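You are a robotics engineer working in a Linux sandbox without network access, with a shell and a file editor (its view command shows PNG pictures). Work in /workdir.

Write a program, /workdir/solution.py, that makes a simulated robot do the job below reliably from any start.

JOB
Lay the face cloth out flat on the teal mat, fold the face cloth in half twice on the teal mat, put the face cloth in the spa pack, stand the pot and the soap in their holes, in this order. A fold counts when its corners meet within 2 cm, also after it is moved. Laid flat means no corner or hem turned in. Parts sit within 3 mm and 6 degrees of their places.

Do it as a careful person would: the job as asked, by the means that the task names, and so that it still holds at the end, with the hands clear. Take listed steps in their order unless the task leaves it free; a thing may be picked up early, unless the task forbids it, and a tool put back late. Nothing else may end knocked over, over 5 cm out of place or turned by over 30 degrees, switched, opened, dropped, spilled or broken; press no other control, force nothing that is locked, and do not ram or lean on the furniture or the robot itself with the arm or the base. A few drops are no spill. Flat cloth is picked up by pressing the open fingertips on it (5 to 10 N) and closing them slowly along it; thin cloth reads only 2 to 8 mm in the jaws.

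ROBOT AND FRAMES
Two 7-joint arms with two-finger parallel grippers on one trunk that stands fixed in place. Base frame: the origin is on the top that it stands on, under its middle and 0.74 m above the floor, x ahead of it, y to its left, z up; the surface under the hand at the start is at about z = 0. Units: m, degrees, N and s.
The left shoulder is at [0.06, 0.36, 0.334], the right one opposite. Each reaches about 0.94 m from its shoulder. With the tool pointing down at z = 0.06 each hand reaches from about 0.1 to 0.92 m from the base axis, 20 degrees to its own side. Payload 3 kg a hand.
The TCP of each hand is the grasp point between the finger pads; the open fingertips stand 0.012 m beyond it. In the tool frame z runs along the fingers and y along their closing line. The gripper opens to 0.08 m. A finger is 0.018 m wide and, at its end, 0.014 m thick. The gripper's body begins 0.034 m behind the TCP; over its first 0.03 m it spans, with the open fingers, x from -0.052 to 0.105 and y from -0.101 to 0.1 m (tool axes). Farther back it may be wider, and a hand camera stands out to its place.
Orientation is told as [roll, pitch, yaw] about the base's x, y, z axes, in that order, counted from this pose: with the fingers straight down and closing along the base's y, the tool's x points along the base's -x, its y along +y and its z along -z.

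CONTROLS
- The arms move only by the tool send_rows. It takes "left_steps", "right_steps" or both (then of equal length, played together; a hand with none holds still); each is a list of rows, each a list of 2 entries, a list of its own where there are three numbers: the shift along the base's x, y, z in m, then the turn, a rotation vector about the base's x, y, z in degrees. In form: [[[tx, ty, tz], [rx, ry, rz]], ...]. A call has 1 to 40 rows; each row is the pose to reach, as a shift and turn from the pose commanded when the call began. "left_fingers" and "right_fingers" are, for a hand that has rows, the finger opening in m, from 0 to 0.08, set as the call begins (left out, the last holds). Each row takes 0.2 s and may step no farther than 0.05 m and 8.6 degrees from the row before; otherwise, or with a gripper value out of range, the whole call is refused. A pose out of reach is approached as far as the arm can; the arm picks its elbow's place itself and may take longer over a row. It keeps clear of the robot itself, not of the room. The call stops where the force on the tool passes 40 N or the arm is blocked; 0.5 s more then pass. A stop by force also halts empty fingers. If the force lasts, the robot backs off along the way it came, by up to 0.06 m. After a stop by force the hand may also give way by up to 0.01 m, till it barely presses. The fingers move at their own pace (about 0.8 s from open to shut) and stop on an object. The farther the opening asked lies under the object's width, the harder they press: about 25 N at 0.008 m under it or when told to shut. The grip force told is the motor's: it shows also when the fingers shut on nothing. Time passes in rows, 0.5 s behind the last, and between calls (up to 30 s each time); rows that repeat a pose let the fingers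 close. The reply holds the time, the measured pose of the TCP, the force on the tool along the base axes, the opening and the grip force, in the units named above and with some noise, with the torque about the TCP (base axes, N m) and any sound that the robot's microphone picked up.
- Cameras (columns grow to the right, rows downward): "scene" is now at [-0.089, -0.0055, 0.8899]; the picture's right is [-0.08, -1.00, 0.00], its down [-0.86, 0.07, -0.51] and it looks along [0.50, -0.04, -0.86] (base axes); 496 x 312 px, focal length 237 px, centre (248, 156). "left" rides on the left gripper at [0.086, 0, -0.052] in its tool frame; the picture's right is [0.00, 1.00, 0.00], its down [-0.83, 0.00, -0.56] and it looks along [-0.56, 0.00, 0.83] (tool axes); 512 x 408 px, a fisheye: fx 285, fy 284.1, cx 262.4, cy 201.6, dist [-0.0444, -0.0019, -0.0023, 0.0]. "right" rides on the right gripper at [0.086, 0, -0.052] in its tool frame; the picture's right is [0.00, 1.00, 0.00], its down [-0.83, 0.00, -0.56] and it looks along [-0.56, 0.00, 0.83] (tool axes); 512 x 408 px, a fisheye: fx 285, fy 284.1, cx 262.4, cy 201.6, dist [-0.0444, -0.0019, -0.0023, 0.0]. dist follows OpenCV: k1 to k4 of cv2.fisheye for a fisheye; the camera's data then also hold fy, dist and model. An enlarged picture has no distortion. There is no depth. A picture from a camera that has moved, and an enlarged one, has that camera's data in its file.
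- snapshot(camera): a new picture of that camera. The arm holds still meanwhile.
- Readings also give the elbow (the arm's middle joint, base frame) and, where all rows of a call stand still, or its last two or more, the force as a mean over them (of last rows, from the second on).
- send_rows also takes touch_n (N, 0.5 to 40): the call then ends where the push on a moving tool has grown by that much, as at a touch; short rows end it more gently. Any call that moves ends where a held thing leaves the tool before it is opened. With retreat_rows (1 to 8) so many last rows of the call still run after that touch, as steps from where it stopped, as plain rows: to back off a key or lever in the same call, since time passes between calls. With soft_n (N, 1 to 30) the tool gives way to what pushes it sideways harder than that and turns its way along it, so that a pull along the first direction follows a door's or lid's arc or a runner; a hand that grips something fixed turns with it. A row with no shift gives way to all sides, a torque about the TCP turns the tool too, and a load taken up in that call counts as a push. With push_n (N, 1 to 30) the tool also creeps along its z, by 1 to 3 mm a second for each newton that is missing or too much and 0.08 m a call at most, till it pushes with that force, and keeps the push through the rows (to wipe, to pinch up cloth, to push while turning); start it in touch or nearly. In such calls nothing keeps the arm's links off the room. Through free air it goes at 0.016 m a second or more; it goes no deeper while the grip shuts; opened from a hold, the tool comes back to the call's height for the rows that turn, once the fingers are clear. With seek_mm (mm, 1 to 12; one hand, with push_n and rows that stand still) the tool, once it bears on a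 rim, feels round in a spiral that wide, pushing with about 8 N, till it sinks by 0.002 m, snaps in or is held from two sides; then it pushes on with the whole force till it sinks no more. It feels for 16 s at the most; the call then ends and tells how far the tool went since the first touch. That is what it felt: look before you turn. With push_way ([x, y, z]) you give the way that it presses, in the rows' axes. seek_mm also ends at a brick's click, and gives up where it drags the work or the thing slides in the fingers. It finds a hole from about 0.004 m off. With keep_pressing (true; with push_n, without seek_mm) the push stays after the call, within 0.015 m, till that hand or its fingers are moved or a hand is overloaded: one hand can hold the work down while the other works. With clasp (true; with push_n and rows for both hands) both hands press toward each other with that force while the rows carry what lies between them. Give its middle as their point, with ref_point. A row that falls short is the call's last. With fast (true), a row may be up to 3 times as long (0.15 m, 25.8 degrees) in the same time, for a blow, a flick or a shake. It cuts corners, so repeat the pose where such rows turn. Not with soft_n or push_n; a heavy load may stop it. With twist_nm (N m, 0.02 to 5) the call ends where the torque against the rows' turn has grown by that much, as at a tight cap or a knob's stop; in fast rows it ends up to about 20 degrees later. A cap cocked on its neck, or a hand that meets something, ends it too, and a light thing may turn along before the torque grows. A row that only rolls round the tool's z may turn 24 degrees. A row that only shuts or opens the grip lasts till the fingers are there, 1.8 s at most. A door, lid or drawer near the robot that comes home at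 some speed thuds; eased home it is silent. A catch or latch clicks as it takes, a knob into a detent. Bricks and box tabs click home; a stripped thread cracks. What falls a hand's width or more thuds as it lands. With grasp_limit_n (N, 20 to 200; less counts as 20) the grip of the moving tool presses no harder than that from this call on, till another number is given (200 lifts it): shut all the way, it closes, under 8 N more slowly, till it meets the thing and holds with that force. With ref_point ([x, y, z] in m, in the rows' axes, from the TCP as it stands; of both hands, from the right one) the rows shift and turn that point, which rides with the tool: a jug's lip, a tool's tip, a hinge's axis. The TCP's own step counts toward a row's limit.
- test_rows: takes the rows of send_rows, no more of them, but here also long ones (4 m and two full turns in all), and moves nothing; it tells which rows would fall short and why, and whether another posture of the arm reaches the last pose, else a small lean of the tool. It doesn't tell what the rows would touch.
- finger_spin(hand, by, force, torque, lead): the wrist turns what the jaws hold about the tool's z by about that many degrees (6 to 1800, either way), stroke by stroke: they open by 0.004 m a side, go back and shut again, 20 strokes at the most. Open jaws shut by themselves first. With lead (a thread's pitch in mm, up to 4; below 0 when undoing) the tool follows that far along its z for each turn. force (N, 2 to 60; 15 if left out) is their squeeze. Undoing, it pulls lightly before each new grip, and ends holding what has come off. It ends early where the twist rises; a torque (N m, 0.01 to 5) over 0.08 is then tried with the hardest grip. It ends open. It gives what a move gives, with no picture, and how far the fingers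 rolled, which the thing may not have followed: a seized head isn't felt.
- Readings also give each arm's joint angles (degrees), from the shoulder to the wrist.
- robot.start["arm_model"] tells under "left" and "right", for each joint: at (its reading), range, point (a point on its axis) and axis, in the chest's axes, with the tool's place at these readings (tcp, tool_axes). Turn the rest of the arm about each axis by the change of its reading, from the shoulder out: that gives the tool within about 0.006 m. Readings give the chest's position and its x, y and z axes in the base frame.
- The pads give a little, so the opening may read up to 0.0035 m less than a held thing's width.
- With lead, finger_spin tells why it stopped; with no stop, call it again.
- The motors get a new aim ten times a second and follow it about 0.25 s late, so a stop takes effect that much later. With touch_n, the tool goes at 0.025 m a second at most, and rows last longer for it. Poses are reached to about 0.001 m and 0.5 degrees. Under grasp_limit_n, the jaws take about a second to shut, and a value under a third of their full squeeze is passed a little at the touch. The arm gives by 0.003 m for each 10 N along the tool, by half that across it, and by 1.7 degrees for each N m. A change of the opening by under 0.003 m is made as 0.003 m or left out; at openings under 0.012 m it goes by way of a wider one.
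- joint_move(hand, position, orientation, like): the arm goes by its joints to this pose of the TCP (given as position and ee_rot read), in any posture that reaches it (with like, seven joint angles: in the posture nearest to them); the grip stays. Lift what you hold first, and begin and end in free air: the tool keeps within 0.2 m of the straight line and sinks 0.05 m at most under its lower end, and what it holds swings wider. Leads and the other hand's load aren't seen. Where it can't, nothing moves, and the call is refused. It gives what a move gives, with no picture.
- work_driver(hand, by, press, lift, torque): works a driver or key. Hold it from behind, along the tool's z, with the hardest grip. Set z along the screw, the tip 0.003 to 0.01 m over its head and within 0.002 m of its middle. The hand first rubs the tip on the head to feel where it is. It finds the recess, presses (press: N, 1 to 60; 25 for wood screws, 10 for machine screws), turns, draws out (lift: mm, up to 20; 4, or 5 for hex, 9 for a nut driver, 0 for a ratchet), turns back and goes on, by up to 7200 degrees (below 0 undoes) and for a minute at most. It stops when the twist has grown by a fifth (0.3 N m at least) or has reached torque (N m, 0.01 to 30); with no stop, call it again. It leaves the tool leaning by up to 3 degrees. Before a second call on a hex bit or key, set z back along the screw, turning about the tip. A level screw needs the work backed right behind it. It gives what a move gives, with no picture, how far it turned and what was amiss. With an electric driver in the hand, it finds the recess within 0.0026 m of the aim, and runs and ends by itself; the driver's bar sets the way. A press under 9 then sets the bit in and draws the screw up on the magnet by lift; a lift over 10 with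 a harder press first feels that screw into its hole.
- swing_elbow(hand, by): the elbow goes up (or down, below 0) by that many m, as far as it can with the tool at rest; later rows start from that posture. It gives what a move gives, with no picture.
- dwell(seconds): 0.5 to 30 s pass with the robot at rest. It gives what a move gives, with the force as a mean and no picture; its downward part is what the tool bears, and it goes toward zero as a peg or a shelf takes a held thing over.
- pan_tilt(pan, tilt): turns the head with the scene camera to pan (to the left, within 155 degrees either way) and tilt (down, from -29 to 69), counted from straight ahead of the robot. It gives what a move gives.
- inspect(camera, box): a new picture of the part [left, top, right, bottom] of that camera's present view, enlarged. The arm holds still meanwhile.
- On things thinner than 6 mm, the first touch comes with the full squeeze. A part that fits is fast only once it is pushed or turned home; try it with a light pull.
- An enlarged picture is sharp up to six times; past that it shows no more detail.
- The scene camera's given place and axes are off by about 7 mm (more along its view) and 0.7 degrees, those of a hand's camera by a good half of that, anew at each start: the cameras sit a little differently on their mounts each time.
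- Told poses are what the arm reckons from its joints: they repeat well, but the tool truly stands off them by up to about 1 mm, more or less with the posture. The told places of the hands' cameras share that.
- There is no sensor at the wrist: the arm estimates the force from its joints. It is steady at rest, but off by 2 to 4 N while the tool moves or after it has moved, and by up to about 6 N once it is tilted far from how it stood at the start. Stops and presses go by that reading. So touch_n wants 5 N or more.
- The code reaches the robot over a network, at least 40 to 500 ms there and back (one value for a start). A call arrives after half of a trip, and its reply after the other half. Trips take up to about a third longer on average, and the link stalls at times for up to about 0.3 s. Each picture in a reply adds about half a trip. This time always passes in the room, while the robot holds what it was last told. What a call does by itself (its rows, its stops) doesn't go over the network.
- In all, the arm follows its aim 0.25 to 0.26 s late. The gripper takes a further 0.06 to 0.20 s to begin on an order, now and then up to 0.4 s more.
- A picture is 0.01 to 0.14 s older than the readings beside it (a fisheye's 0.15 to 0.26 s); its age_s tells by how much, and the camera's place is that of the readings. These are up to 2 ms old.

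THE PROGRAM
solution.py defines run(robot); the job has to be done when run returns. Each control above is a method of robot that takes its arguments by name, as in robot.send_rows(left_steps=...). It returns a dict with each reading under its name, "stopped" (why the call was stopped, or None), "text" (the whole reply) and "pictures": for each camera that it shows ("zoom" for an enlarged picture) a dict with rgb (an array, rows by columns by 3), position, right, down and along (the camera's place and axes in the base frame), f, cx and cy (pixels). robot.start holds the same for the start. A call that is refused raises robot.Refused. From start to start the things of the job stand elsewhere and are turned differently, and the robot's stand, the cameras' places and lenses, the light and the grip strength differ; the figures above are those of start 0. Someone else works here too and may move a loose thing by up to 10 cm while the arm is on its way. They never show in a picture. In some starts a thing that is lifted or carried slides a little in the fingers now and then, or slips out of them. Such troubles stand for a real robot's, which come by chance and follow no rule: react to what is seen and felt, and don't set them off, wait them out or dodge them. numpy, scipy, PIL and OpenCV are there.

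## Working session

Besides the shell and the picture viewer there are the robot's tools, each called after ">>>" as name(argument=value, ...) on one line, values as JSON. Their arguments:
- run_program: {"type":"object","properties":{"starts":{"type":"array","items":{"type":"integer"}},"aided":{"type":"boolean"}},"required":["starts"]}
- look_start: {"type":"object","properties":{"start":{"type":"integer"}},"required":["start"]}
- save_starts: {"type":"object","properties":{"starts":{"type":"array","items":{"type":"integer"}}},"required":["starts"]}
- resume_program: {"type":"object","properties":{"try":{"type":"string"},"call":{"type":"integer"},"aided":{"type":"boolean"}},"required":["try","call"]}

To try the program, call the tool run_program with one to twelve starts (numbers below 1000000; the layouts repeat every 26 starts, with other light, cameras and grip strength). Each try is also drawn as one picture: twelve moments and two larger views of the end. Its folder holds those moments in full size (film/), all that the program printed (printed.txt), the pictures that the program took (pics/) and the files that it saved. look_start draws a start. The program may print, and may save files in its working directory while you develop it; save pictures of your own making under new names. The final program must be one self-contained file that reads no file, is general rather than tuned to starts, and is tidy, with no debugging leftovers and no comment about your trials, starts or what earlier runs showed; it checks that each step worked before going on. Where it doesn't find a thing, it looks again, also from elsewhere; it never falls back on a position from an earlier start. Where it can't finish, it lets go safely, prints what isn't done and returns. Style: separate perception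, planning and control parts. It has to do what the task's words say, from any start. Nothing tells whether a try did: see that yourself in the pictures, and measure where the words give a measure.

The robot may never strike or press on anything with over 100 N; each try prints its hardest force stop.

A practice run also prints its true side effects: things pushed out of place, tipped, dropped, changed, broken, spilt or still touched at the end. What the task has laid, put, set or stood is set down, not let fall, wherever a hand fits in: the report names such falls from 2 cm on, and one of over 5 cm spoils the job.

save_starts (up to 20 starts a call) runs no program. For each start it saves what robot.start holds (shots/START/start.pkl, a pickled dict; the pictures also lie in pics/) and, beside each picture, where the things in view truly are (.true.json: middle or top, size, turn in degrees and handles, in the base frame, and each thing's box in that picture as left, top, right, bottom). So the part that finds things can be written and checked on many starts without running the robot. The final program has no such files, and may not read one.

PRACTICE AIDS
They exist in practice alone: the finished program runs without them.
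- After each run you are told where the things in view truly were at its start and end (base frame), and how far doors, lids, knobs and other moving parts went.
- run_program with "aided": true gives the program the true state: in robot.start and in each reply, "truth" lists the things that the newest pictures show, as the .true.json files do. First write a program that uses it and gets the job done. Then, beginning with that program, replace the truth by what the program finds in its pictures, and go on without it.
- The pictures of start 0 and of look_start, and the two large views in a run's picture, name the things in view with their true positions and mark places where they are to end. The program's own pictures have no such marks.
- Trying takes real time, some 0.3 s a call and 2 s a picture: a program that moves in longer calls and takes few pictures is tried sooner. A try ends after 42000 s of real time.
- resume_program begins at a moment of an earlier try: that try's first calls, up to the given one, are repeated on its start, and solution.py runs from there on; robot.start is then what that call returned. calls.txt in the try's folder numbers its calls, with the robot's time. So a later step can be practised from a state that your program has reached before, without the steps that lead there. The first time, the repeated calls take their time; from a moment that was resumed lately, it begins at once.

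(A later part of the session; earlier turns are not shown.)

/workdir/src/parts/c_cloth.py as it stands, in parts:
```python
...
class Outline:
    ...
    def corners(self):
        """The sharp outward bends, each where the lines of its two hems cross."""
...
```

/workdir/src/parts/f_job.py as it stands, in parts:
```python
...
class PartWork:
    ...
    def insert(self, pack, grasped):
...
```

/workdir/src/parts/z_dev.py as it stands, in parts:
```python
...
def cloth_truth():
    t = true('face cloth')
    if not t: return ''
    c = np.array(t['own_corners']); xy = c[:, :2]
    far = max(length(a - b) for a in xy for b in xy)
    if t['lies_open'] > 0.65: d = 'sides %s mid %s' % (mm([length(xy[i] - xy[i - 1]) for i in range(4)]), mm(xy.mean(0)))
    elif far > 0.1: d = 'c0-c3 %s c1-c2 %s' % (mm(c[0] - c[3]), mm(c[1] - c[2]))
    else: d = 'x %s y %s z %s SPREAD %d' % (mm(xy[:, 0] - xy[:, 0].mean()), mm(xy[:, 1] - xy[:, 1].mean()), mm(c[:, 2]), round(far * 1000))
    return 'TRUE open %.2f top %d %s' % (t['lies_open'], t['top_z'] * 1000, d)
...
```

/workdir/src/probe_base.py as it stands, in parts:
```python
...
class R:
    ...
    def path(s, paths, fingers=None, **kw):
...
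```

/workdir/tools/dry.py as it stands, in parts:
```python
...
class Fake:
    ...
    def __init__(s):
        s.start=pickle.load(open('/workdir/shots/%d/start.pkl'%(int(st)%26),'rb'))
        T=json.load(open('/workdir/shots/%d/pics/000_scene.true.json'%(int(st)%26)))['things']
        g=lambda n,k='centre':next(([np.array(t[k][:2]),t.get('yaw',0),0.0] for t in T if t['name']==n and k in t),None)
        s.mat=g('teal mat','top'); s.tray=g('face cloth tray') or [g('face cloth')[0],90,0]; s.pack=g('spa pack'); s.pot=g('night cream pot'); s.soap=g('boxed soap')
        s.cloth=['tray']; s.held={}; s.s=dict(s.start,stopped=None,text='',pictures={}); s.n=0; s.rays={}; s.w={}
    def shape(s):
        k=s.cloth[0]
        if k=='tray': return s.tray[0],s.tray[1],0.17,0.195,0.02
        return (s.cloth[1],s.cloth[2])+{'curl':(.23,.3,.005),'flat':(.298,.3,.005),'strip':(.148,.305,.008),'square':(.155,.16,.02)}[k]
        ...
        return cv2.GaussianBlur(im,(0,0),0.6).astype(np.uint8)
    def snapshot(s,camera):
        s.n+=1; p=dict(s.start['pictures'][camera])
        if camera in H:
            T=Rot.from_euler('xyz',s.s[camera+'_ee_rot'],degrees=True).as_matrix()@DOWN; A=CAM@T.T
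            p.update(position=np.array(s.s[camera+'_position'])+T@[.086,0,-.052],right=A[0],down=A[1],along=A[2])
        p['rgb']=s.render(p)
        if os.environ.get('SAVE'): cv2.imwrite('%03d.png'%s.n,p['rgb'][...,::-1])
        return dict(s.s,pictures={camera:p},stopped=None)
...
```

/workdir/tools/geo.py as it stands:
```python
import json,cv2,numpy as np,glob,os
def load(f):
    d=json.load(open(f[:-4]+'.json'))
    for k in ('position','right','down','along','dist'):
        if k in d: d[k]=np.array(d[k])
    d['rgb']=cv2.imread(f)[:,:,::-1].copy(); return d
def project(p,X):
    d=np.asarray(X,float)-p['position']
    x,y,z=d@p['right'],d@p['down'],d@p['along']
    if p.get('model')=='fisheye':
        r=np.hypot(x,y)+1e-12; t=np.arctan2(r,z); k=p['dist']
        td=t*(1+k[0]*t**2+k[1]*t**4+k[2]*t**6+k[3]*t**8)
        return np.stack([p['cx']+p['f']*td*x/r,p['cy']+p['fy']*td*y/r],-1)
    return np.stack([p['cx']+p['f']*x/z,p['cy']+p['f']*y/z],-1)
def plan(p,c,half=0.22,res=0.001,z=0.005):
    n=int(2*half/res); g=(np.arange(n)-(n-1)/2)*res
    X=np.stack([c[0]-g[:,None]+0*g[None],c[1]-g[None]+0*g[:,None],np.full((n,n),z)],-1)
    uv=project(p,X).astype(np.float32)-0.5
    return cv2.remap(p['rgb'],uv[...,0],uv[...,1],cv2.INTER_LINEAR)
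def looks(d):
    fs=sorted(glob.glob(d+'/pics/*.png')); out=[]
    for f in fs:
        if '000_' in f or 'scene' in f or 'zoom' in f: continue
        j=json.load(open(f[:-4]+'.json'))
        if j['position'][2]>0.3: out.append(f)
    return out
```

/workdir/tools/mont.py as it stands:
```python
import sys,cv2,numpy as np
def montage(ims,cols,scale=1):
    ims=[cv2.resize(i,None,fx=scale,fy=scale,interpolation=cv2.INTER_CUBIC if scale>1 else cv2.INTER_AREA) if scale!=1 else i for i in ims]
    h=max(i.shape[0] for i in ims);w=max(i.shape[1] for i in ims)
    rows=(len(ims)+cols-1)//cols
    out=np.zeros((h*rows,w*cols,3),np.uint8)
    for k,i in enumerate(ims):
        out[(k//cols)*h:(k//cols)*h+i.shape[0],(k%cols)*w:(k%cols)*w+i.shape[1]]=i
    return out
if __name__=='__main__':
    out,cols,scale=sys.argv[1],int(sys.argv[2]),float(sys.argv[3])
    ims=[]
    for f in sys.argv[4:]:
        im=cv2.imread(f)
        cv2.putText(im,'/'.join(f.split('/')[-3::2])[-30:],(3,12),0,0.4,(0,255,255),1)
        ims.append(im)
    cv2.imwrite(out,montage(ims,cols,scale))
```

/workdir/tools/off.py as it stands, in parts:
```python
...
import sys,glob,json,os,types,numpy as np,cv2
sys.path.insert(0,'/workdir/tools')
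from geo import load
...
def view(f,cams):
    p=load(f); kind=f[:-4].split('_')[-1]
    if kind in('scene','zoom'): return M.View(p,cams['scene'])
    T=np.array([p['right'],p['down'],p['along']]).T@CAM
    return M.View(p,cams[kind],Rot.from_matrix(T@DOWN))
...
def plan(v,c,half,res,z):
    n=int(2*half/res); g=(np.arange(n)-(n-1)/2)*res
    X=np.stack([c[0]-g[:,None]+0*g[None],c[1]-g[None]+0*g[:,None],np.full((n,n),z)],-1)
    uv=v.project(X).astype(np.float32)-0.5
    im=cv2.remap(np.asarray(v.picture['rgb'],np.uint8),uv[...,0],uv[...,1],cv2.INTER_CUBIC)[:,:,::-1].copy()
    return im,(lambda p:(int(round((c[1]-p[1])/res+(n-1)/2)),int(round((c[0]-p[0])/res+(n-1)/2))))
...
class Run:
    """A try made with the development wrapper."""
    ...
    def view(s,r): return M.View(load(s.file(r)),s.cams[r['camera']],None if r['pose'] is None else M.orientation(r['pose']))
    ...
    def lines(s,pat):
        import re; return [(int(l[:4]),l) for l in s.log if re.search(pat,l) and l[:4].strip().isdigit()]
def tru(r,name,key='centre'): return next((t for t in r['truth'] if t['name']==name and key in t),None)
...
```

```bash
cd /workdir; for n in 013 015 016 017 018 019; do echo "######## $n"; for d in runs/${n}_start*; do echo -n "${d##*_}: "; grep -E "^RES (fold|held|pack|swept|drag|f1|land|half)" $d/log.txt | grep -v packet | sed 's/^RES //' | cut -c1-125 | tr '\n' '|'; echo; done; done | cut -c1-620
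```

```text
######## 013
start11: fold ('D', 0.012, 0.03, 'mid') 0.36 0.053 [-0.112  0.077  0.   ] [-0.048 -0.016  0.   ]|fold2 -0.004 0.045 0.29 0.056 [[-0.093, 0.068, -0.004], [0.038, -0.034, -0.002], [0.033, -0.025, 0.01], [0.023, -0.008, -0.00|
start12: fold ('B', 0.004, 0.04, 'mid') 0.55 0.02 [ 0.043 -0.009  0.003] [ 0.05  -0.001  0.   ]|fold2 0.012 0.04 0.31 0.039 [[0.022, -0.01, -0.004], [0.019, 0.016, -0.004], [-0.02, -0.004, 0.013], [-0.021, -0.002, -0.004]|
start2: fold ('A', 0.012, 0.03, 'back') 0.54 0.021 [ 0.01  -0.011  0.01 ] [-0.005  0.01   0.006]|fold2 0.012 0.04 0.25 0.049 [[0.003, 0.015, -0.013], [-0.004, -0.016, 0.022], [0.009, -0.024, 0.015], [-0.007, 0.026, -0.023]|
start28: fold ('A', 0.012, 0.03, 'high') 0.52 0.021 [ 0.029 -0.006  0.004] [ 0.016 -0.001  0.002]|fold2 0.004 0.04 0.3 0.034 [[0.015, -0.01, -0.004], [0.008, 0.032, -0.003], [-0.005, -0.018, 0.012], [-0.016, -0.004, -0.004]|
start31: fold ('A', -0.003, 0.025, 'mid') 0.9 0.023 [-0.297 -0.006  0.   ] [-0.233 -0.002  0.004]|fold2 0.004 0.04 0.46 0.051 [[-0.15, 0.065, -0.008], [0.002, -0.059, 0.011], [0.007, -0.083, 0.005], [0.142, 0.077, -0.008]]|
start37: fold ('A', -0.008, 0.045, 'back') 0.48 0.025 [ 0.101 -0.001  0.006] [-0.073 -0.009  0.013]|fold2 0.012 0.055 0.27 0.051 [[0.064, -0.013, -0.007], [-0.032, 0.027, -0.006], [0.007, -0.001, 0.03], [-0.04, -0.013, -0.018|
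start38: fold ('C', 0.012, 0.03, 'mid') 0.37 0.034 [-0.225  0.062  0.008] [ 0.036 -0.142 -0.018]|fold2 0.004 0.04 0.27 0.06 [[-0.041, 0.092, -0.008], [-0.037, -0.106, -0.012], [-0.049, 0.03, 0.03], [0.126, -0.016, -0.01]]|
start5: fold ('A', -0.003, 0.035, 'mid') 0.53 0.02 [0.017 0.002 0.014] [0.016 0.004 0.01 ]|fold2 0.012 0.04 0.35 0.051 [[0.002, 0.053, -0.002], [-0.018, 0.015, 0.032], [0.03, -0.119, -0.015], [-0.014, 0.052, -0.016]]|
start54: fold ('A', 0.005, 0.03, 'mid') 0.48 0.067 [-0.005  0.229 -0.015] [-0.249 -0.036  0.057]|fold2 -0.004 0.045 0.34 0.068 [[-0.062, 0.154, -0.014], [-0.022, -0.088, 0.023], [0.121, 0.014, -0.003], [-0.037, -0.079, -0.|
start57: fold ('A', 0.002, 0.022, 'high') 0.81 0.023 [-0.22  -0.035 -0.002] [-0.162 -0.029  0.   ]|fold2 -0.004 0.045 0.42 0.044 [[-0.131, 0.039, -0.008], [0.024, -0.049, 0.005], [0.022, -0.074, 0.01], [0.085, 0.084, -0.006]|
start80: fold ('A', 0.005, 0.04, 'back') 0.52 0.021 [ 0.022 -0.007  0.008] [ 0.003 -0.006  0.005]|fold2 0.012 0.055 0.23 0.054 [[0.011, 0.003, -0.017], [0.002, 0.002, 0.024], [-0.0, -0.016, 0.019], [-0.011, 0.011, -0.026]]|
start83: fold ('B', 0.01, 0.03, 'mid') 0.43 0.046 [ 0.055 -0.205  0.006] [-0.262  0.078  0.004]|fold2 0.012 0.055 0.3 0.049 [[-0.003, -0.066, -0.002], [-0.084, 0.017, 0.012], [0.051, -0.066, -0.006], [0.034, 0.114, -0.006|
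######## 015
start11: fold1 0.035 0.045 0.55 0.032 [-0.01   0.003  0.002] [-0.017  0.004  0.   ]|fold2 0.06 0.035 25 0.3 0.036 ('rel', [[-5, -8], [-8, -10], [11, -9], [2, 26]], 'max', np.float64(0.038))|pack -0.005 0.07 0.28 0.045 ('rel', [[0, -6], [-7, -10], [7, -12], [2, 30]], 'max', np.float64(0.042)) off [0.003 0.028]|
start12: fold1 0.035 0.028 0.54 0.018 [-0.007  0.007  0.003] [-0.01   0.006 -0.005]|fold2 0.06 0.035 25 0.29 0.039 ('rel', [[0, -3], [-6, -9], [8, -8], [-4, 21]], 'max', np.float64(0.031))|pack -0.005 0.05 0.28 0.039 ('rel', [[2, -6], [-2, -10], [19, 6], [-20, 10]], 'max', np.float64(0.039)) off [-0.003 -0.003]|
start2: fold1 0.035 0.028 0.54 0.02 [-0.01   0.006  0.001] [-0.013  0.006  0.   ]|fold2 0.045 0.035 0 0.29 0.039 ('rel', [[-5, -6], [-6, -8], [10, -10], [1, 23]], 'max', np.float64(0.034))|pack -0.005 0.05 0.29 0.048 ('rel', [[-12, -19], [-3, 2], [21, 10], [-5, 6]], 'max', np.float64(0.044)) off [-0.001  0.004]|
start28: fold1 0.045 0.028 0.54 0.019 [-0.009  0.004  0.   ] [-0.012  0.001 -0.003]|fold2 0.06 0.05 0 0.28 0.042 ('rel', [[-6, -13], [-6, -16], [14, -11], [-3, 40]], 'max', np.float64(0.056))|pack 0.01 0.05 0.28 0.042 ('rel', [[1, -10], [-8, -16], [12, -7], [-5, 34]], 'max', np.float64(0.05)) off [0.    0.014]|
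start31: fold1 0.045 0.028 0.54 0.018 [-0.008  0.007 -0.002] [-0.013  0.006 -0.005]|fold2 0.06 0.05 0 0.31 0.038 ('rel', [[1, -8], [-13, -18], [10, -12], [1, 37]], 'max', np.float64(0.057))|pack 0.01 0.05 0.27 0.058 ('rel', [[-18, -10], [-1, 4], [26, 11], [-7, -6]], 'max', np.float64(0.049)) off [-0.003 -0.001]|
start37: fold1 0.045 0.045 0.54 0.018 [-0.008  0.005 -0.001] [-0.01   0.006 -0.004]|fold2 0.06 0.05 25 0.29 0.04 ('rel', [[4, -5], [-6, -15], [13, -4], [-10, 23]], 'max', np.float64(0.038))|pack 0.01 0.065 0.26 0.054 ('rel', [[5, -9], [-7, -16], [13, 3], [-11, 24]], 'max', np.float64(0.04)) off [-0.004  0.028]|
start38: fold1 0.045 0.028 0.54 0.018 [-0.007  0.005  0.   ] [-0.012  0.002  0.   ]|fold2 0.045 0.05 25 0.29 0.037 ('rel', [[-4, -6], [-5, -13], [13, -8], [-3, 26]], 'max', np.float64(0.039))|pack 0.01 0.05 0.29 0.038 ('rel', [[-2, -10], [-7, -9], [13, -3], [-5, 21]], 'max', np.float64(0.031)) off [-0.004  0.015]|
start5: fold1 0.035 0.028 0.54 0.018 [-0.006  0.005  0.   ] [-0.015  0.002 -0.003]|fold2 0.06 0.035 0 0.3 0.04 ('rel', [[-3, -4], [-7, -14], [15, -11], [-5, 28]], 'max', np.float64(0.044))|pack -0.005 0.05 0.29 0.048 ('rel', [[-4, 3], [-10, -12], [10, -13], [4, 21]], 'max', np.float64(0.036)) off [-0.003  0.01 ]|
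start54: fold1 0.035 0.045 0.55 0.018 [-0.015  0.006  0.002] [-0.011  0.006 -0.002]|fold2 0.06 0.035 0 0.3 0.038 ('rel', [[-1, -7], [-15, -10], [9, -13], [7, 30]], 'max', np.float64(0.046))|pack -0.005 0.07 0.3 0.05 ('rel', [[2, 1], [-7, -12], [16, -5], [-10, 16]], 'max', np.float64(0.033)) off [-0.003  0.031]|
start57: fold1 0.035 0.045 0.56 0.021 [-0.008  0.004  0.001] [-0.02   0.007 -0.002]|fold2 0.045 0.035 0 0.29 0.034 ('rel', [[-1, -6], [-10, -8], [5, -14], [7, 28]], 'max', np.float64(0.042))|pack -0.005 0.07 0.29 0.035 ('rel', [[3, -5], [-5, -4], [9, -11], [-7, 19]], 'max', np.float64(0.034)) off [0.    0.021]|
start80: fold1 0.045 0.045 0.56 0.021 [-0.007  0.005  0.003] [-0.019  0.005  0.   ]|fold2 0.045 0.05 0 0.3 0.039 ('rel', [[-3, -4], [-11, -12], [13, -13], [1, 30]], 'max', np.float64(0.046))|pack 0.01 0.065 0.26 0.053 ('rel', [[3, 19], [-6, 3], [16, 6], [-12, -26]], 'max', np.float64(0.047)) off [-0.004  0.024]|
start83: 
######## 016
start106: fold1 0.54 0.018 [-5.  7.  2.] [-11.   3.   0.]|
start109: 
start11: fold1 0.54 0.019 [-13.  11.   3.] [-12.   8.   0.]|
start12: fold1 0.53 0.024 [-8. 12.  1.] [-7.  8. -5.]|
start2: fold1 0.54 0.018 [-9.  7.  4.] [-10.   3.  -3.]|
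start28: fold1 0.54 0.018 [-6. 10.  2.] [-6. 10. -3.]|
start31: fold1 0.54 0.018 [-6.  8. -3.] [-13.   6.   0.]|
start37: 
start38: fold1 0.54 0.017 [-6.  6. -3.] [-10.   3.  -3.]|
start5: fold1 0.54 0.018 [-6.  9.  1.] [-3.  9. -5.]|
start57: fold1 0.54 0.018 [-7.  6.  2.] [-11.   4.  -4.]|
start80: fold1 0.54 0.018 [-9. 17.  3.] [11. 14.  0.]|
######## 017
start106: f1 variant 3|fold1 0.54 0.018 [-6.  6.  1.] [-14.   5.   0.]|drag 0.021 [[-11.0, -2.0], [-12.0, -3.0], [-11.0, -3.0], [-11.0, -2.0]] [-6.  6.  1.] [-15.   5.   0.]|half [-43.  29.   3.] F [ 9. 34.]|fold2 0.3 0.043 along [-1, 14, -15, 2] across [-7, -19, 24, 1] max 51|land [-5.  9.] bottom moved [0. 0.]|pack (0.07, 0.015, 0.05) 0.28 0.046 along [6, 4, -13, 3] across [-8, -23, 33, -1] max 58|
start11: f1 variant 2|fold1 0.57 0.038 [-278.  -74.    0.] [ 20.  34. -35.]|half [-22.  49.   0.] F [-53. -33.]|fold2 0.32 0.073 along [47, -4, -54, 12] across [-10, -32, -13, 56] max 101|land [43. 68.] bottom moved [-3.  2.]|pack (0.08, 0.012, 0.055) 0.42 0.059 along [-13, -72, -88, 174] across [-89, -41, 35, 94] max 280|
start12: f1 variant 0|fold1 0.55 0.018 [-8.  8.  0.] [-14.   2.  -2.]|half [-25.  20.   4.] F [-15.  40.]|fold2 0.27 0.049 along [3, 9, -12, 0] across [-9, -8, 17, 1] max 32|land [-6. 15.] bottom moved [2. 4.]|pack (0.07, 0.008, 0.06) 0.26 0.048 along [4, 4, -7, -1] across [-4, -10, 10, 6] max 22|
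start2: f1 variant 0|fold1 0.54 0.02 [-10.   6.  -1.] [-12.   4.   0.]|half [-42.  36.  -2.] F [ 4. 30.]|fold2 0.29 0.045 along [4, 13, -23, 6] across [-13, -13, 29, -2] max 55|land [-16.  18.] bottom moved [0. 0.]|pack (0.07, 0.015, 0.05) 0.23 0.067 along [9, -14, -10, 14] across [-19, -4, 32, -9] max 54|
start28: f1 variant 1|fold1 0.56 0.019 [-9.  4.  0.] [-16.   4.   0.]|half [-34.  20.   4.] F [-13.  26.]|fold2 0.27 0.051 along [-3, 8, -12, 5] across [-20, -7, 27, -1] max 47|land [-20.  12.] bottom moved [0. 1.]|pack (0.08, 0.012, 0.055) 0.25 0.059 along [2, 11, -24, 10] across [-18, -9, 30, -3] max 55|
start31: f1 variant 1|fold1 0.56 0.021 [-12.   4.  -2.] [-20.   5.   0.]|half [-17.  48.   7.] F [15. 10.]|fold2 0.28 0.048 along [-17, 29, -21, 8] across [-5, -8, 10, 1] max 53|land [-4.  0.] bottom moved [-1.  1.]|pack (0.07, 0.008, 0.06) 0.53 0.053 along [143, -144, -142, 143] across [10, -26, 4, 13] max 288|
start38: f1 variant 1|fold1 0.56 0.018 [-9.  5.  3.] [-17.   5.   0.]|half [-33.  28.  -2.] F [ 7. 31.]|fold2 0.29 0.034 along [8, 9, -20, 4] across [-9, -14, 19, 2] max 43|land [-6. 20.] bottom moved [0. 1.]|pack (0.07, 0.015, 0.05) 0.25 0.054 along [7, -11, -3, 7] across [-3, -14, 11, 8] max 28|
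start5: f1 variant 0|fold1 0.54 0.021 [-14.   4.   1.] [-16.   2.  -4.]|half [-42.  38.   1.] F [20. 14.]|fold2 0.3 0.05 along [-16, 32, -5, -10] across [-5, -22, 21, 7] max 56|land [  1. -18.] bottom moved [-1.  0.]|pack (0.08, 0.012, 0.055) 0.48 0.055 along [160, -114, -108, 60] across [8, -17, 10, 0] max 275|
start57: f1 variant 2|fold1 0.52 0.019 [25. -1.  1.] [ 8.  2. -5.]|half [-32.  42.  -1.] F [24. 45.]|fold2 0.29 0.043 along [-9, 23, -19, 4] across [14, -15, 17, -18] max 52|land [-3.  5.] bottom moved [0. 1.]|pack (0.07, 0.015, 0.05) 0.53 0.052 along [125, -146, -136, 157] across [42, -48, -10, 17] max 309|
start63: f1 variant 3|fold1 0.54 0.019 [-11.   4.   1.] [-15.   4.  -3.]|drag 0.017 [[-10.0, -2.0], [-10.0, -2.0], [-10.0, -2.0], [-10.0, -2.0]] [-11.   4.   2.] [-15.   4.  -3.]|half [-12.  42.   0.] F [-8. -5.]|fold2 0.32 0.042 along [-4, 19, -22, 6] across [-6, 0, 11, -4] max 42|land [-10.  11.] bottom moved [1. 1.]|pack (0.07, 0.008, 0.06) 0.26 0.054 along [4, 32, -50, 13] across [9, 15, -40, 14] max 98|
start80: f1 variant 2|fold1 0.53 0.032 [23.  6. -2.] [22.  7. -4.]|half [-32.  50.  -1.] F [ 2. 31.]|fold2 0.28 0.033 along [-2, 19, -31, 14] across [10, -14, 18, -13] max 59|land [-3. 20.] bottom moved [0. 0.]|pack (0.07, 0.008, 0.06) 0.53 0.055 along [138, -153, -127, 143] across [6, 2, 37, -46] max 300|
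start83: f1 variant 3|fold1 0.54 0.018 [-9.  4.  2.] [-15.   3.   0.]|drag 0.019 [[-11.0, -3.0], [-11.0, -2.0], [-11.0, -2.0], [-10.0, -3.0]] [-10.   4.   1.] [-15.   3.   0.]|half [-15.  48.   0.] F [ 9. -8.]|fold2 0.33 0.045 along [-22, 38, -10, -8] across [-3, -6, 8, 1] max 60|land [ -1. -21.] bottom moved [1. 0.]|pack (0.08, 0.012, 0.055) 0.52 0.045 along [130, -132, -136, 138] across [22, -49, -4, 32] max 281|
######## 018
start106: fold1 45 0.52 0.017 [-2.  8. -3.] [-10.   7.  -1.]|held (0.042, 0.003, 0.045, 12) along [156, -72, -80, -5] across [36, -13, -3, -21] max 239|fold2 0.39 0.041 along [172, -56, -64, -52] across [38, -12, -2, -24] max 239 [ 3  3  4 21]|pack (0.07, -0.004, 12) 0.32 0.06 along [123, -42, -47, -34] across [20, -16, 2, -8] max 170 [22  7  7 52]|
start11: fold1 65 0.53 0.02 [-8.  4.  1.] [-15.   4.   0.]|held (0.045, 0.01, 0.055, 12) along [151, -148, -151, 147] across [-15, 3, 18, -5] max 303|fold2 0.53 0.021 along [152, -147, -151, 147] across [-5, -6, 9, 2] max 303 [6 3 3 6]|pack (0.075, 0.015, 16) 0.5 0.044 along [152, -147, -152, 146] across [6, -18, -3, 15] max 305 [7 3 3 6]|
start12: fold1 85 0.53 0.018 [-5.  4. -2.] [-17.   1.   0.]|held (0.045, 0.01, 0.03, 8) along [152, -150, -151, 148] across [-1, -10, 7, 4] max 303|fold2 0.54 0.018 along [152, -150, -151, 148] across [-1, -10, 7, 4] max 303 [5 3 3 7]|pack (0.07, 0.012, 12) 0.54 0.018 along [152, -150, -151, 148] across [-1, -10, 7, 4] max 303 [5 3 3 7]|
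start2: fold1 45 0.54 0.018 [-9.  7.  1.] [-12.   4.   0.]|held (0.042, 0.003, 0.025, 8) along [182, -77, -81, -24] across [18, -9, 2, -12] max 263|fold2 0.4 0.044 along [195, -66, -70, -58] across [19, -7, 4, -14] max 265 [12  3  3 33]|swept 0.4 0.033 along [177, -59, -63, -56] across [31, -11, 0, -21] max 241 [ 4  3  3 26]|pack (0.07, 0.012, 12) 0.31 0.069 along [140, -48, -55, -38] across [28, -23, -4, -2] max 197 [49  7  7 43]|
start28: fold1 65 0.52 0.017 [ 4.  5. -4.] [ 2.  4. -5.]|held (0.05, 0.003, 0.025, 12) along [36, -31, -35, 31] across [-4, 10, 9, -15] max 72|fold2 0.27 0.049 along [-1, 9, 5, -12] across [-3, 8, 7, -10] max 27 [24  3  8 16]|swept 0.27 0.046 along [-2, 9, 5, -12] across [-3, 7, 6, -11] max 27 [22  3  7 13]|swept 0.26 0.047 along [-3, 11, 7, -15] across [-3, 5, 4, -8] max 28 [22  3  7 13]|pack (0.08, 0.006, 12) 0.25 0.057 along [4, 7, 1, -11] across [-1, 4, 8, -12] max 24 [20  7 11  9]|
start31: fold1 85 0.53 0.017 [-2.  5. -5.] [-8.  3. -4.]|held (0.045, -0.002, 0.045, 8) along [32, -30, -33, 31] across [-9, 5, 13, -10] max 68|fold2 0.28 0.045 along [4, 6, 3, -11] across [-3, -1, 8, -5] max 19 [23  3  7 19]|swept 0.28 0.045 along [4, 6, 3, -11] across [-3, -1, 8, -5] max 19 [23  3  7 19]|swept 0.28 0.038 along [4, 6, 3, -11] across [-3, -1, 8, -5] max 19 [23  3  7 19]|pack (0.08, 0.006, 12) 0.24 0.052 along [-3, 8, 4, -8] across [-2, 0, 9, -7] max 20 [37  7 12 12]|
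start38: fold1 45 0.54 0.018 [-5. 10. -9.] [-5.  8. -5.]|held (0.036, 0.003, 0.03, 12) along [154, -145, -153, 145] across [4, -9, -5, 9] max 307|fold2 0.53 0.019 along [153, -143, -152, 142] across [21, -24, -21, 25] max 307 [ 8  3  8 18]|pack (0.08, 0.006, 12) 0.51 0.026 along [152, -142, -150, 140] across [27, -28, -25, 27] max 306 [ 8  3  8 18]|
start5: fold1 65 0.54 0.017 [-11.   3.   0.] [-12.   3.  -5.]|held (0.05, 0.003, 0.045, 8) along [34, -32, -35, 32] across [-6, -1, 11, -2] max 71|fold2 0.29 0.044 along [3, 8, 5, -15] across [-7, -1, 11, -2] max 23 [20  3  7 15]|swept 0.29 0.044 along [3, 8, 5, -15] across [-7, -1, 11, -2] max 23 [20  3  7 15]|swept 0.29 0.042 along [3, 8, 5, -15] across [-6, -1, 11, -2] max 23 [20  3  7 15]|pack (0.07, 0.012, 12) 0.29 0.036 along [5, 13, -4, -15] across [-5, 7, 8, -9] max 32 [21  7  7 10]|
start57: fold1 45 0.54 0.017 [-5. 11.  1.] [-2. 10. -5.]|held (0.042, 0.003, 0.07, 8) along [85, -52, -62, 28] across [41, -6, -4, -30] max 153|fold2 0.35 0.04 along [106, -30, -41, -34] across [42, -8, -6, -27] max 156 [ 3  3  8 20]|pack (0.075, 0.015, 16) 0.29 0.071 along [68, -3, -18, -47] across [52, -8, -6, -38] max 146 [44  7  7 22]|
start63: 
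start80: 
start83: fold1 65 0.53 0.017 [-5.  4. -3.] [-10.   3.  -2.]|held (0.05, -0.002, 0.07, 12) along [42, -39, -42, 39] across [-13, 4, 14, -5] max 88|fold2 0.28 0.04 along [5, 5, 2, -11] across [-4, -3, 7, -2] max 16 [22  3  6 17]|pack (0.07, -0.004, 12) 0.27 0.04 along [3, 13, -6, -11] across [-1, 7, 1, -6] max 27 [35  7  7 28]|
######## 019
start0: held {'name': 'night cream pot', 'centre': [0.402, 0.186, 0.016], 'size': [0.035, 0.035, 0.032], 'yaw': 102.0, 'tilt': 0, 'fo|held {'name': 'boxed soap', 'centre': [0.375, 0.302, 0.014], 'size': [0.033, 0.085, 0.027], 'yaw': 14.0, 'tilt': 0, 'foot_top|
start1: held {'name': 'night cream pot', 'centre': [0.375, 0.287, 0.016], 'size': [0.035, 0.035, 0.032], 'yaw': 88.0, 'tilt': 0, 'foo|held {'name': 'boxed soap', 'centre': [0.387, 0.362, 0.014], 'size': [0.033, 0.085, 0.027], 'yaw': 117.0, 'tilt': 0, 'foot_to|
start10: held {'name': 'night cream pot', 'centre': [0.395, 0.258, 0.016], 'size': [0.035, 0.035, 0.032], 'yaw': 79.0, 'tilt': 0, 'foo|held {'name': 'boxed soap', 'centre': [0.355, 0.358, 0.014], 'size': [0.033, 0.085, 0.027], 'yaw': -21.0, 'tilt': 0, 'foot_to|
start12: held {'name': 'night cream pot', 'centre': [0.38, 0.288, 0.016], 'size': [0.035, 0.035, 0.032], 'yaw': 117.0, 'tilt': 0, 'foo|held {'name': 'boxed soap', 'centre': [0.33, 0.363, 0.014], 'size': [0.033, 0.085, 0.027], 'yaw': 68.0, 'tilt': 0, 'foot_top_|
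start2: held {'name': 'night cream pot', 'centre': [0.419, 0.243, 0.016], 'size': [0.035, 0.035, 0.032], 'yaw': 101.0, 'tilt': 0, 'fo|held {'name': 'boxed soap', 'centre': [0.347, 0.319, 0.014], 'size': [0.033, 0.085, 0.027], 'yaw': -52.0, 'tilt': 0, 'foot_to|
start3: held {'name': 'night cream pot', 'centre': [0.401, 0.279, 0.016], 'size': [0.035, 0.035, 0.032], 'yaw': 80.0, 'tilt': 0, 'foo|held {'name': 'boxed soap', 'centre': [0.37, 0.351, 0.014], 'size': [0.033, 0.085, 0.027], 'yaw': 114.0, 'tilt': 0, 'foot_top|
start4: held {'name': 'night cream pot', 'centre': [0.409, 0.258, 0.016], 'size': [0.035, 0.035, 0.032], 'yaw': 103.0, 'tilt': 0, 'fo|held {'name': 'boxed soap', 'centre': [0.379, 0.375, 0.014], 'size': [0.033, 0.085, 0.027], 'yaw': -87.0, 'tilt': 0, 'foot_to|
start5: held {'name': 'night cream pot', 'centre': [0.387, 0.277, 0.016], 'size': [0.035, 0.035, 0.032], 'yaw': 86.0, 'tilt': 0, 'foo|held {'name': 'boxed soap', 'centre': [0.339, 0.359, 0.014], 'size': [0.033, 0.085, 0.027], 'yaw': -166.0, 'tilt': 0, 'foot_t|
start6: held {'name': 'night cream pot', 'centre': [0.371, 0.248, 0.016], 'size': [0.035, 0.035, 0.032], 'yaw': 94.0, 'tilt': 0, 'foo|held {'name': 'boxed soap', 'centre': [0.329, 0.356, 0.014], 'size': [0.033, 0.085, 0.027], 'yaw': 54.0, 'tilt': 0, 'foot_top|
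start7: held {'name': 'night cream pot', 'centre': [0.413, 0.274, 0.016], 'size': [0.035, 0.035, 0.032], 'yaw': 91.0, 'tilt': 0, 'foo|held {'name': 'boxed soap', 'centre': [0.361, 0.355, 0.014], 'size': [0.033, 0.085, 0.027], 'yaw': 111.0, 'tilt': 0, 'foot_to|
start8: held {'name': 'night cream pot', 'centre': [0.408, 0.264, 0.016], 'size': [0.035, 0.035, 0.032], 'yaw': 96.0, 'tilt': 0, 'foo|held {'name': 'boxed soap', 'centre': [0.385, 0.364, 0.014], 'size': [0.033, 0.085, 0.027], 'yaw': -144.0, 'tilt': 0, 'foot_t|
start9: held {'name': 'night cream pot', 'centre': [0.404, 0.258, 0.016], 'size': [0.035, 0.035, 0.032], 'yaw': 93.0, 'tilt': 0, 'foo|held {'name': 'boxed soap', 'centre': [0.331, 0.392, 0.014], 'size': [0.033, 0.085, 0.027], 'yaw': -48.0, 'tilt': 0, 'foot_to|
```

```bash
cd /workdir; for s in 6 8 2; do echo "== $s"; awk '/>> pick/{exit} {print}' runs/021_start$s/log.txt | grep -vE "^ +[0-9]+ +[0-9.]+ (pack|mat|hole|soap|pot) " | cut -c1-230; done
```

```text
== 6
   0    0.0 >> survey
  18   32.3 tray [279.7, -316.5] 94.5 z0.0 True TRUE [281, -317] 95.0 tilt 0 foot 0.0
  18   32.3 >> lay_from_tray
  20   36.5    TXT test_rows left hand would fall short: row 6, 7 (row 6: the arm would meet the robot's body; short by 0.014 m and 0.0 degrees; no clear posture reaches the last pose from here; it d
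  27   52.8 pinch l [198, -278, 21] w4.1 g23
  36   73.7 SETBACK the fingers caught too little of the cloth
  38   80.4 >> drape
  44   97.8 tray [283.7, -308.5] 96.0 z0.0 False TRUE [282, -312] 96.0 tilt 0 foot 0.0
  47  101.3 cloth area 0.342 corners [([603, -53], 116), ([682, 22], 90), ([305, -5], 61), ([556, -49], 158)]  TRUE open 0.40 top 51 c0-c3 [254, -51, 10] c1-c2 [180, 38, 5]
  47  101.3 >> lay_again
  52  113.4 pinch l [355, 3, 18] w4.1 g23 r [592, -23, 16] w6.1 g23
  53  116.6    TXT send_rows left hand out of reach, approached as far as the arm can: row 12 (row 12: the arm would meet the other arm; short by 0.011 m and 3.0 degrees)
  53  116.6 SETBACK a pose is out of reach
  55  123.1 >> drape
  61  138.4 tray [283.7, -310.5] 96.0 z0.0 False TRUE [282, -312] 96.0 tilt 0 foot 0.0
  64  141.9 cloth area 0.370 corners [([679, 48], 64), ([304, -20], 74)]  TRUE open 0.42 top 38 c0-c3 [208, -51, 0] c1-c2 [191, 35, 9]
  64  141.9 >> lay_again
  64  141.9 >> draw_out
  69  154.3 pinch l [649, 35, 17] w4.9 g23
  69  154.3 >> drape
  75  166.9 cloth area 0.351 corners [([591, 7], 131), ([562, 101], 94), ([317, -38], 87)]  TRUE open 0.39 top 40 c0-c3 [4, -61, 1] c1-c2 [-247, -56, 12]
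  75  166.9 >> lay_again
  82  184.3 pinch l [553, 74, 19] w7.0 g15 r [342, -18, 18] w5.2 g2
  84  191.0 stretched 271
  90  199.6 cloth area 0.775 corners [([626, -111], 81), ([560, 179], 89), ([350, 141], 110), ([354, -155], 76)]  TRUE open 0.81 top 40 sides [296, 263, 287, 137] mid [497, 8]
  90  199.6 >> lay_again
  95  210.1 pinch l [540, 157, 16] w4.6 g23 r [602, -99, 16] w4.1 g23
  99  219.8 SETBACK the cloth does not lie flat
== 8
   0    0.0 >> survey
  18   26.5 tray [409.6, -314.6] 84.0 z0.0 True TRUE [410, -316] 83.0 tilt 0 foot 0.0
  18   26.5 >> lay_from_tray
  28   46.6 pinch l [340, -262, 20] w4.3 g9
  36   60.0 pinch r [487, -275, 24] w6.1 g23
  39   66.8 stretched 270
  45   74.5 cloth area 0.709 corners [([512, -189], 122), ([647, -135], 120), ([642, 173], 51), ([379, 70], 85)]  TRUE open 0.75 top 28 sides [277, 265, 63, 288] mid [518, -5]
  45   74.5 >> lay_again
  53   92.3 SETBACK the fingers caught too little of the cloth
  56   97.9 tray [413.6, -314.6] 84.0 z0.0 False TRUE [410, -316] 83.0 tilt 0 foot 0.0
  59  101.5 cloth area 0.719 corners [([512, -190], 121), ([649, -136], 119), ([636, 170], 62), ([376, 70], 84)]  TRUE open 0.75 top 24 sides [278, 267, 63, 288] mid [516, -5]
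  59  101.5 >> lay_again
  67  118.8 SETBACK the fingers caught too little of the cloth
  70  124.3 tray [409.6, -314.6] 84.0 z0.0 False TRUE [410, -316] 83.0 tilt 0 foot 0.0
  73  127.9 cloth area 0.713 corners [([512, -190], 122), ([649, -134], 120), ([632, 133], 125), ([637, 158], 9), ([371, 69], 81)]  TRUE open 0.76 top 24 sides [279, 269, 63, 288] mid [514, -6]
  73  127.9 >> lay_again
  79  139.5 SETBACK the fingers caught too little of the cloth
  82  145.1 tray [411.6, -312.6] 84.0 z0.0 False TRUE [410, -316] 83.0 tilt 0 foot 0.0
  85  148.0 cloth area 0.725 corners [([511, -191], 123), ([649, -135], 119), ([630, 171], 67), ([369, 67], 79)]  TRUE open 0.76 top 24 sides [282, 269, 64, 289] mid [513, -6]
  85  148.0 >> lay_again
  93  168.9 SETBACK the fingers caught too little of the cloth
  96  175.1 tray [409.6, -312.6] 84.0 z0.0 False TRUE [410, -316] 83.0 tilt 0 foot 0.0
  99  178.5 cloth area 0.732 corners [([509, -192], 123), ([648, -135], 118), ([630, 171], 67), ([365, 65], 81)]  TRUE open 0.76 top 24 sides [283, 269, 66, 289] mid [511, -8]
  99  178.5 >> lay_again
 104  188.0 pinch l [397, 58, 16] w4.2 g45 r [522, -167, 18] w4.2 g45
 106  192.9 stretched 263
 109  198.8 SETBACK the cloth does not lie flat
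== 2
   0    0.0 >> survey
  18   26.6 tray [419.9, -274.9] 64.5 z0.0 True TRUE [416, -276] 64.0 tilt 0 foot 0.0
  25   46.5 tray [395.2, -357.0] 64.5 z0.0 True TRUE [391, -359] 65.0 tilt 0 foot 0.0
  32   64.7 tray [393.4, -363.0] 64.5 z0.0 True TRUE [389, -364] 65.0 tilt 0 foot 0.0
  39   83.5 tray [392.3, -365.0] 64.5 z0.0 True TRUE [389, -366] 65.0 tilt 0 foot 0.0
  39   83.5 >> lay_from_tray
  47   99.3 pinch l [338, -290, 20] w4.9 g16
  55  112.5 pinch r [464, -347, 24] w8.8 g25
  58  118.6 stretched 236
  64  127.1 cloth area 0.737 corners [([648, -187], 94), ([595, 89], 119), ([365, 51], 81), ([439, -241], 85)]  TRUE open 0.78 top 45 sides [223, 298, 172, 289] mid [498, -72]
  64  127.1 >> lay_again
  71  142.1 pinch l [390, 40, 16] w4.6 g26 r [455, -219, 17] w5.6 g4
  78  152.9 cloth area 0.971 corners [([647, -191], 89), ([631, 108], 88), ([336, 88], 84), ([349, -204], 86)] flat TRUE open 1.00 top 7 sides [296, 295, 297, 300] mid [491, -51]
  78  152.9 RES flat TRUE open 1.00 top 7 sides [296, 295, 297, 300] mid [491, -51]
  78  152.9 >> fold_once
  82  161.6 pinch l [489, 79, 16] w4.9 g16 r [504, -178, 17] w3.5 g26
  88  170.6 cloth area 0.505 corners [([560, -208], 129), ([580, -183], 136), ([559, 107], 116), ([424, 96], 91), ([429, -204], 89)]  TRUE open 0.53 top 18 c0-c3 [-10, 19, -2] c1-c2 [17, 15, -4]
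  88  170.6 RES fold1 size [316, 157] area 0.501 ledge x+ 0 y- 0 y+ 17 w [148, 146] TRUE open 0.53 top 18 c0-c3 [-10, 19, -2] c1-c2 [17, 15, -4]
  90  170.6 >> fold_twice
  95  184.3 pinch l [516, 70, 18] w7.3 g18
 101  192.6 stack 4 size [231, 188] area 0.333 ledge x+ 0 y- 14 y+ 0 TRUE open 0.38 top 41 c0-c3 [58, 177, -18] c1-c2 [16, 16, -4]
 102  192.6 RES fold2 size [231, 188] area 0.333 ledge x+ 0 y- 14 y+ 0 TRUE open 0.38 top 41 c0-c3 [58, 177, -18] c1-c2 [16, 16, -4]
 102  192.6 SETBACK the corners do not meet after the second fold
 105  197.3 cloth area 0.343 corners [([563, -186], 132), ([584, -161], 136), ([624, 6], 79), ([562, 44], 122), ([430, -36], 128), ([432, -187], 88)]  TRUE open 0.38 top 41 c0-c3 [58, 177, -18] c1-c2 [16, 16, -4]
 105  197.3 >> lay_again
 112  211.3 pinch l [597, 6, 17] w5.9 g8 r [454, -153, 20] w3.5 g26
 114  218.0 stretched 310
 124  233.6 cloth area 0.382 corners [([514, -315], 92), ([638, -251], 109), ([638, -194], 103), ([329, -101], 60), ([374, -251], 88)]  TRUE open 0.40 top 38 c0-c3 [-26, 46, 6] c1-c2 [-56, -49, 0]
 124  233.6 >> lay_again
 133  248.7 SETBACK the fingers caught too little of the cloth
 136  256.0 tray [404.3, -357.0] 66.0 z0.0 False TRUE [403, -358] 66.0 tilt 0 foot 0.0
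 143  275.0 tray [403.0, -363.6] 66.0 z0.0 False TRUE [402, -364] 66.0 tilt 0 foot 0.0
 150  284.5 cloth area 0.383 corners [([519, -316], 99), ([640, -249], 109), ([640, -196], 104), ([330, -101], 59), ([375, -254], 90)]  TRUE open 0.40 top 39 c0-c3 [-21, 51, 5] c1-c2 [-48, -47, 0]
 150  284.5 >> lay_again
 159  298.8 SETBACK the fingers caught too little of the cloth
 162  306.1 tray [413.0, -357.6] 67.5 z0.0 False TRUE [411, -358] 66.0 tilt 0 foot 0.0
 169  326.4 tray [412.2, -360.0] 67.5 z0.0 False TRUE [410, -363] 67.0 tilt 0 foot 0.0
 176  345.9 tray [411.5, -364.0] 67.5 z0.0 False TRUE [410, -365] 67.0 tilt 0 foot 0.0
 183  355.7 cloth area 0.383 corners [([536, -315], 114), ([637, -247], 110), ([637, -201], 106), ([324, -105], 55), ([374, -253], 101)]  TRUE open 0.40 top 39 c0-c3 [-25, 49, 5] c1-c2 [-39, -44, 0]
 183  355.7 >> lay_again
 192  369.9 SETBACK the fingers caught too little of the cloth
 195  377.5 tray [425.5, -352.0] 67.5 z0.0 False TRUE [422, -354] 68.0 tilt 0 foot 0.0
 202  396.2 tray [422.3, -364.0] 67.5 z0.0 False TRUE [419, -367] 67.0 tilt 0 foot 0.0
 209  405.9 cloth area 0.382 corners [([543, -319], 111), ([633, -251], 119), ([633, -204], 105), ([322, -118], 63), ([371, -251], 134)]  TRUE open 0.40 top 40 c0-c3 [-23, 53, 3] c1-c2 [-27, -35, 0]
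 209  405.9 >> lay_again
 210  405.9    TXT test_rows left hand would fall short: row 3 (row 3: the arm would meet the other arm; short by 0.009 m and 2.0 degrees; another posture of the arm reaches the last pose)
 211  405.9    TXT test_rows left hand would fall short: row 1, 2, 3, 4, 5, 6 (row 1: the arm is stretched; short by 0.033 m and 28.0 degrees; no clear posture reaches the last pose from here; it doe
 211  405.9    TXT test_rows right hand would fall short: row 4 (row 4: the arm would meet the other arm; short by 0.046 m and 4.0 degrees; another posture of the arm reaches the last pose)
 212  405.9    TXT test_rows left hand would fall short: row 1, 2, 3, 4 (row 1: the arm is stretched; short by 0.032 m and 27.0 degrees; another posture of the arm reaches the last pose)
 213  405.9    TXT test_rows left hand would fall short: row 1, 2, 3, 4, 5, 6, 7 (row 1: the arm is stretched; short by 0.033 m and 30.0 degrees; no clear posture reaches the last pose from here; it 
 213  405.9    TXT test_rows right hand would fall short: row 3, 4 (row 3: the arm would meet the other arm; short by 0.004 m and 0.0 degrees; another posture of the arm reaches the last pose)
 213  405.9 >> draw_out
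 218  419.8 pinch r [601, -243, 20] w4.6 g26
 218  419.8 >> drape
 221  427.9 SETBACK the cloth does not lie flat
```

```bash
cd /workdir; cat > tools/looks.py <<'E'
"""looks.py RUN START...: plan views of every cloth look with the truth's corners."""
import sys; sys.path.insert(0,'/workdir/tools')
from off import *
run=int(sys.argv[1]); rows=[]
for s in sys.argv[2:]:
    R=Run('%03d_start%s'%(run,s)); ims=[]
    pin=R.lines(r'^ +\d+ +[\d.]+ pinch')
    ls=R.lines('cloth area')
    for k,(n,l) in enumerate(ls):
        recs=[r for r in R.rec if r['n']<=n and r['control']=='snapshot'][-2:]
        if recs[0]['n']!=recs[1]['n']-1: recs=recs[1:]
        c=np.array([0.5,R.rec[1]['pose'][1]-0.145]); P=[plan(R.view(r),c,0.27,0.0018,0.005) for r in recs]
        im,px=P[0]
        if len(P)>1: im[:,im.shape[1]//2:]=P[1][0][:,im.shape[1]//2:]
        t=tru(recs[-1],'face cloth')
        if t:
            for i,q in enumerate(t['own_corners']): cv2.circle(im,px(q),2,(0,255,255),-1); cv2.putText(im,str(i),px(q),0,0.4,(0,255,255),1)
        nx=ls[k+1][0] if k+1<len(ls) else 1e9
        import re
        for m,pl in pin:
            if n<m<nx:
                for x,y in re.findall(r'\[(-?\d+), (-?\d+), ',pl): cv2.drawMarker(im,px((int(x)/1000,int(y)/1000)),(255,255,255),cv2.MARKER_CROSS,8)
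                break
        cv2.putText(im,'%s:%d'%(s,n),(3,14),0,0.5,(255,255,255),1); ims.append(im)
    rows+= [ims[i:i+6] for i in range(0,len(ims),6)]
blank=np.zeros_like(rows[0][0])
cv2.imwrite('/workdir/view/m.png',np.vstack([np.hstack(r+[blank]*(6-len(r))) for r in rows]))
E
python3 tools/looks.py 21 1 2 3 4 6 8
```

```text
(no output)
```

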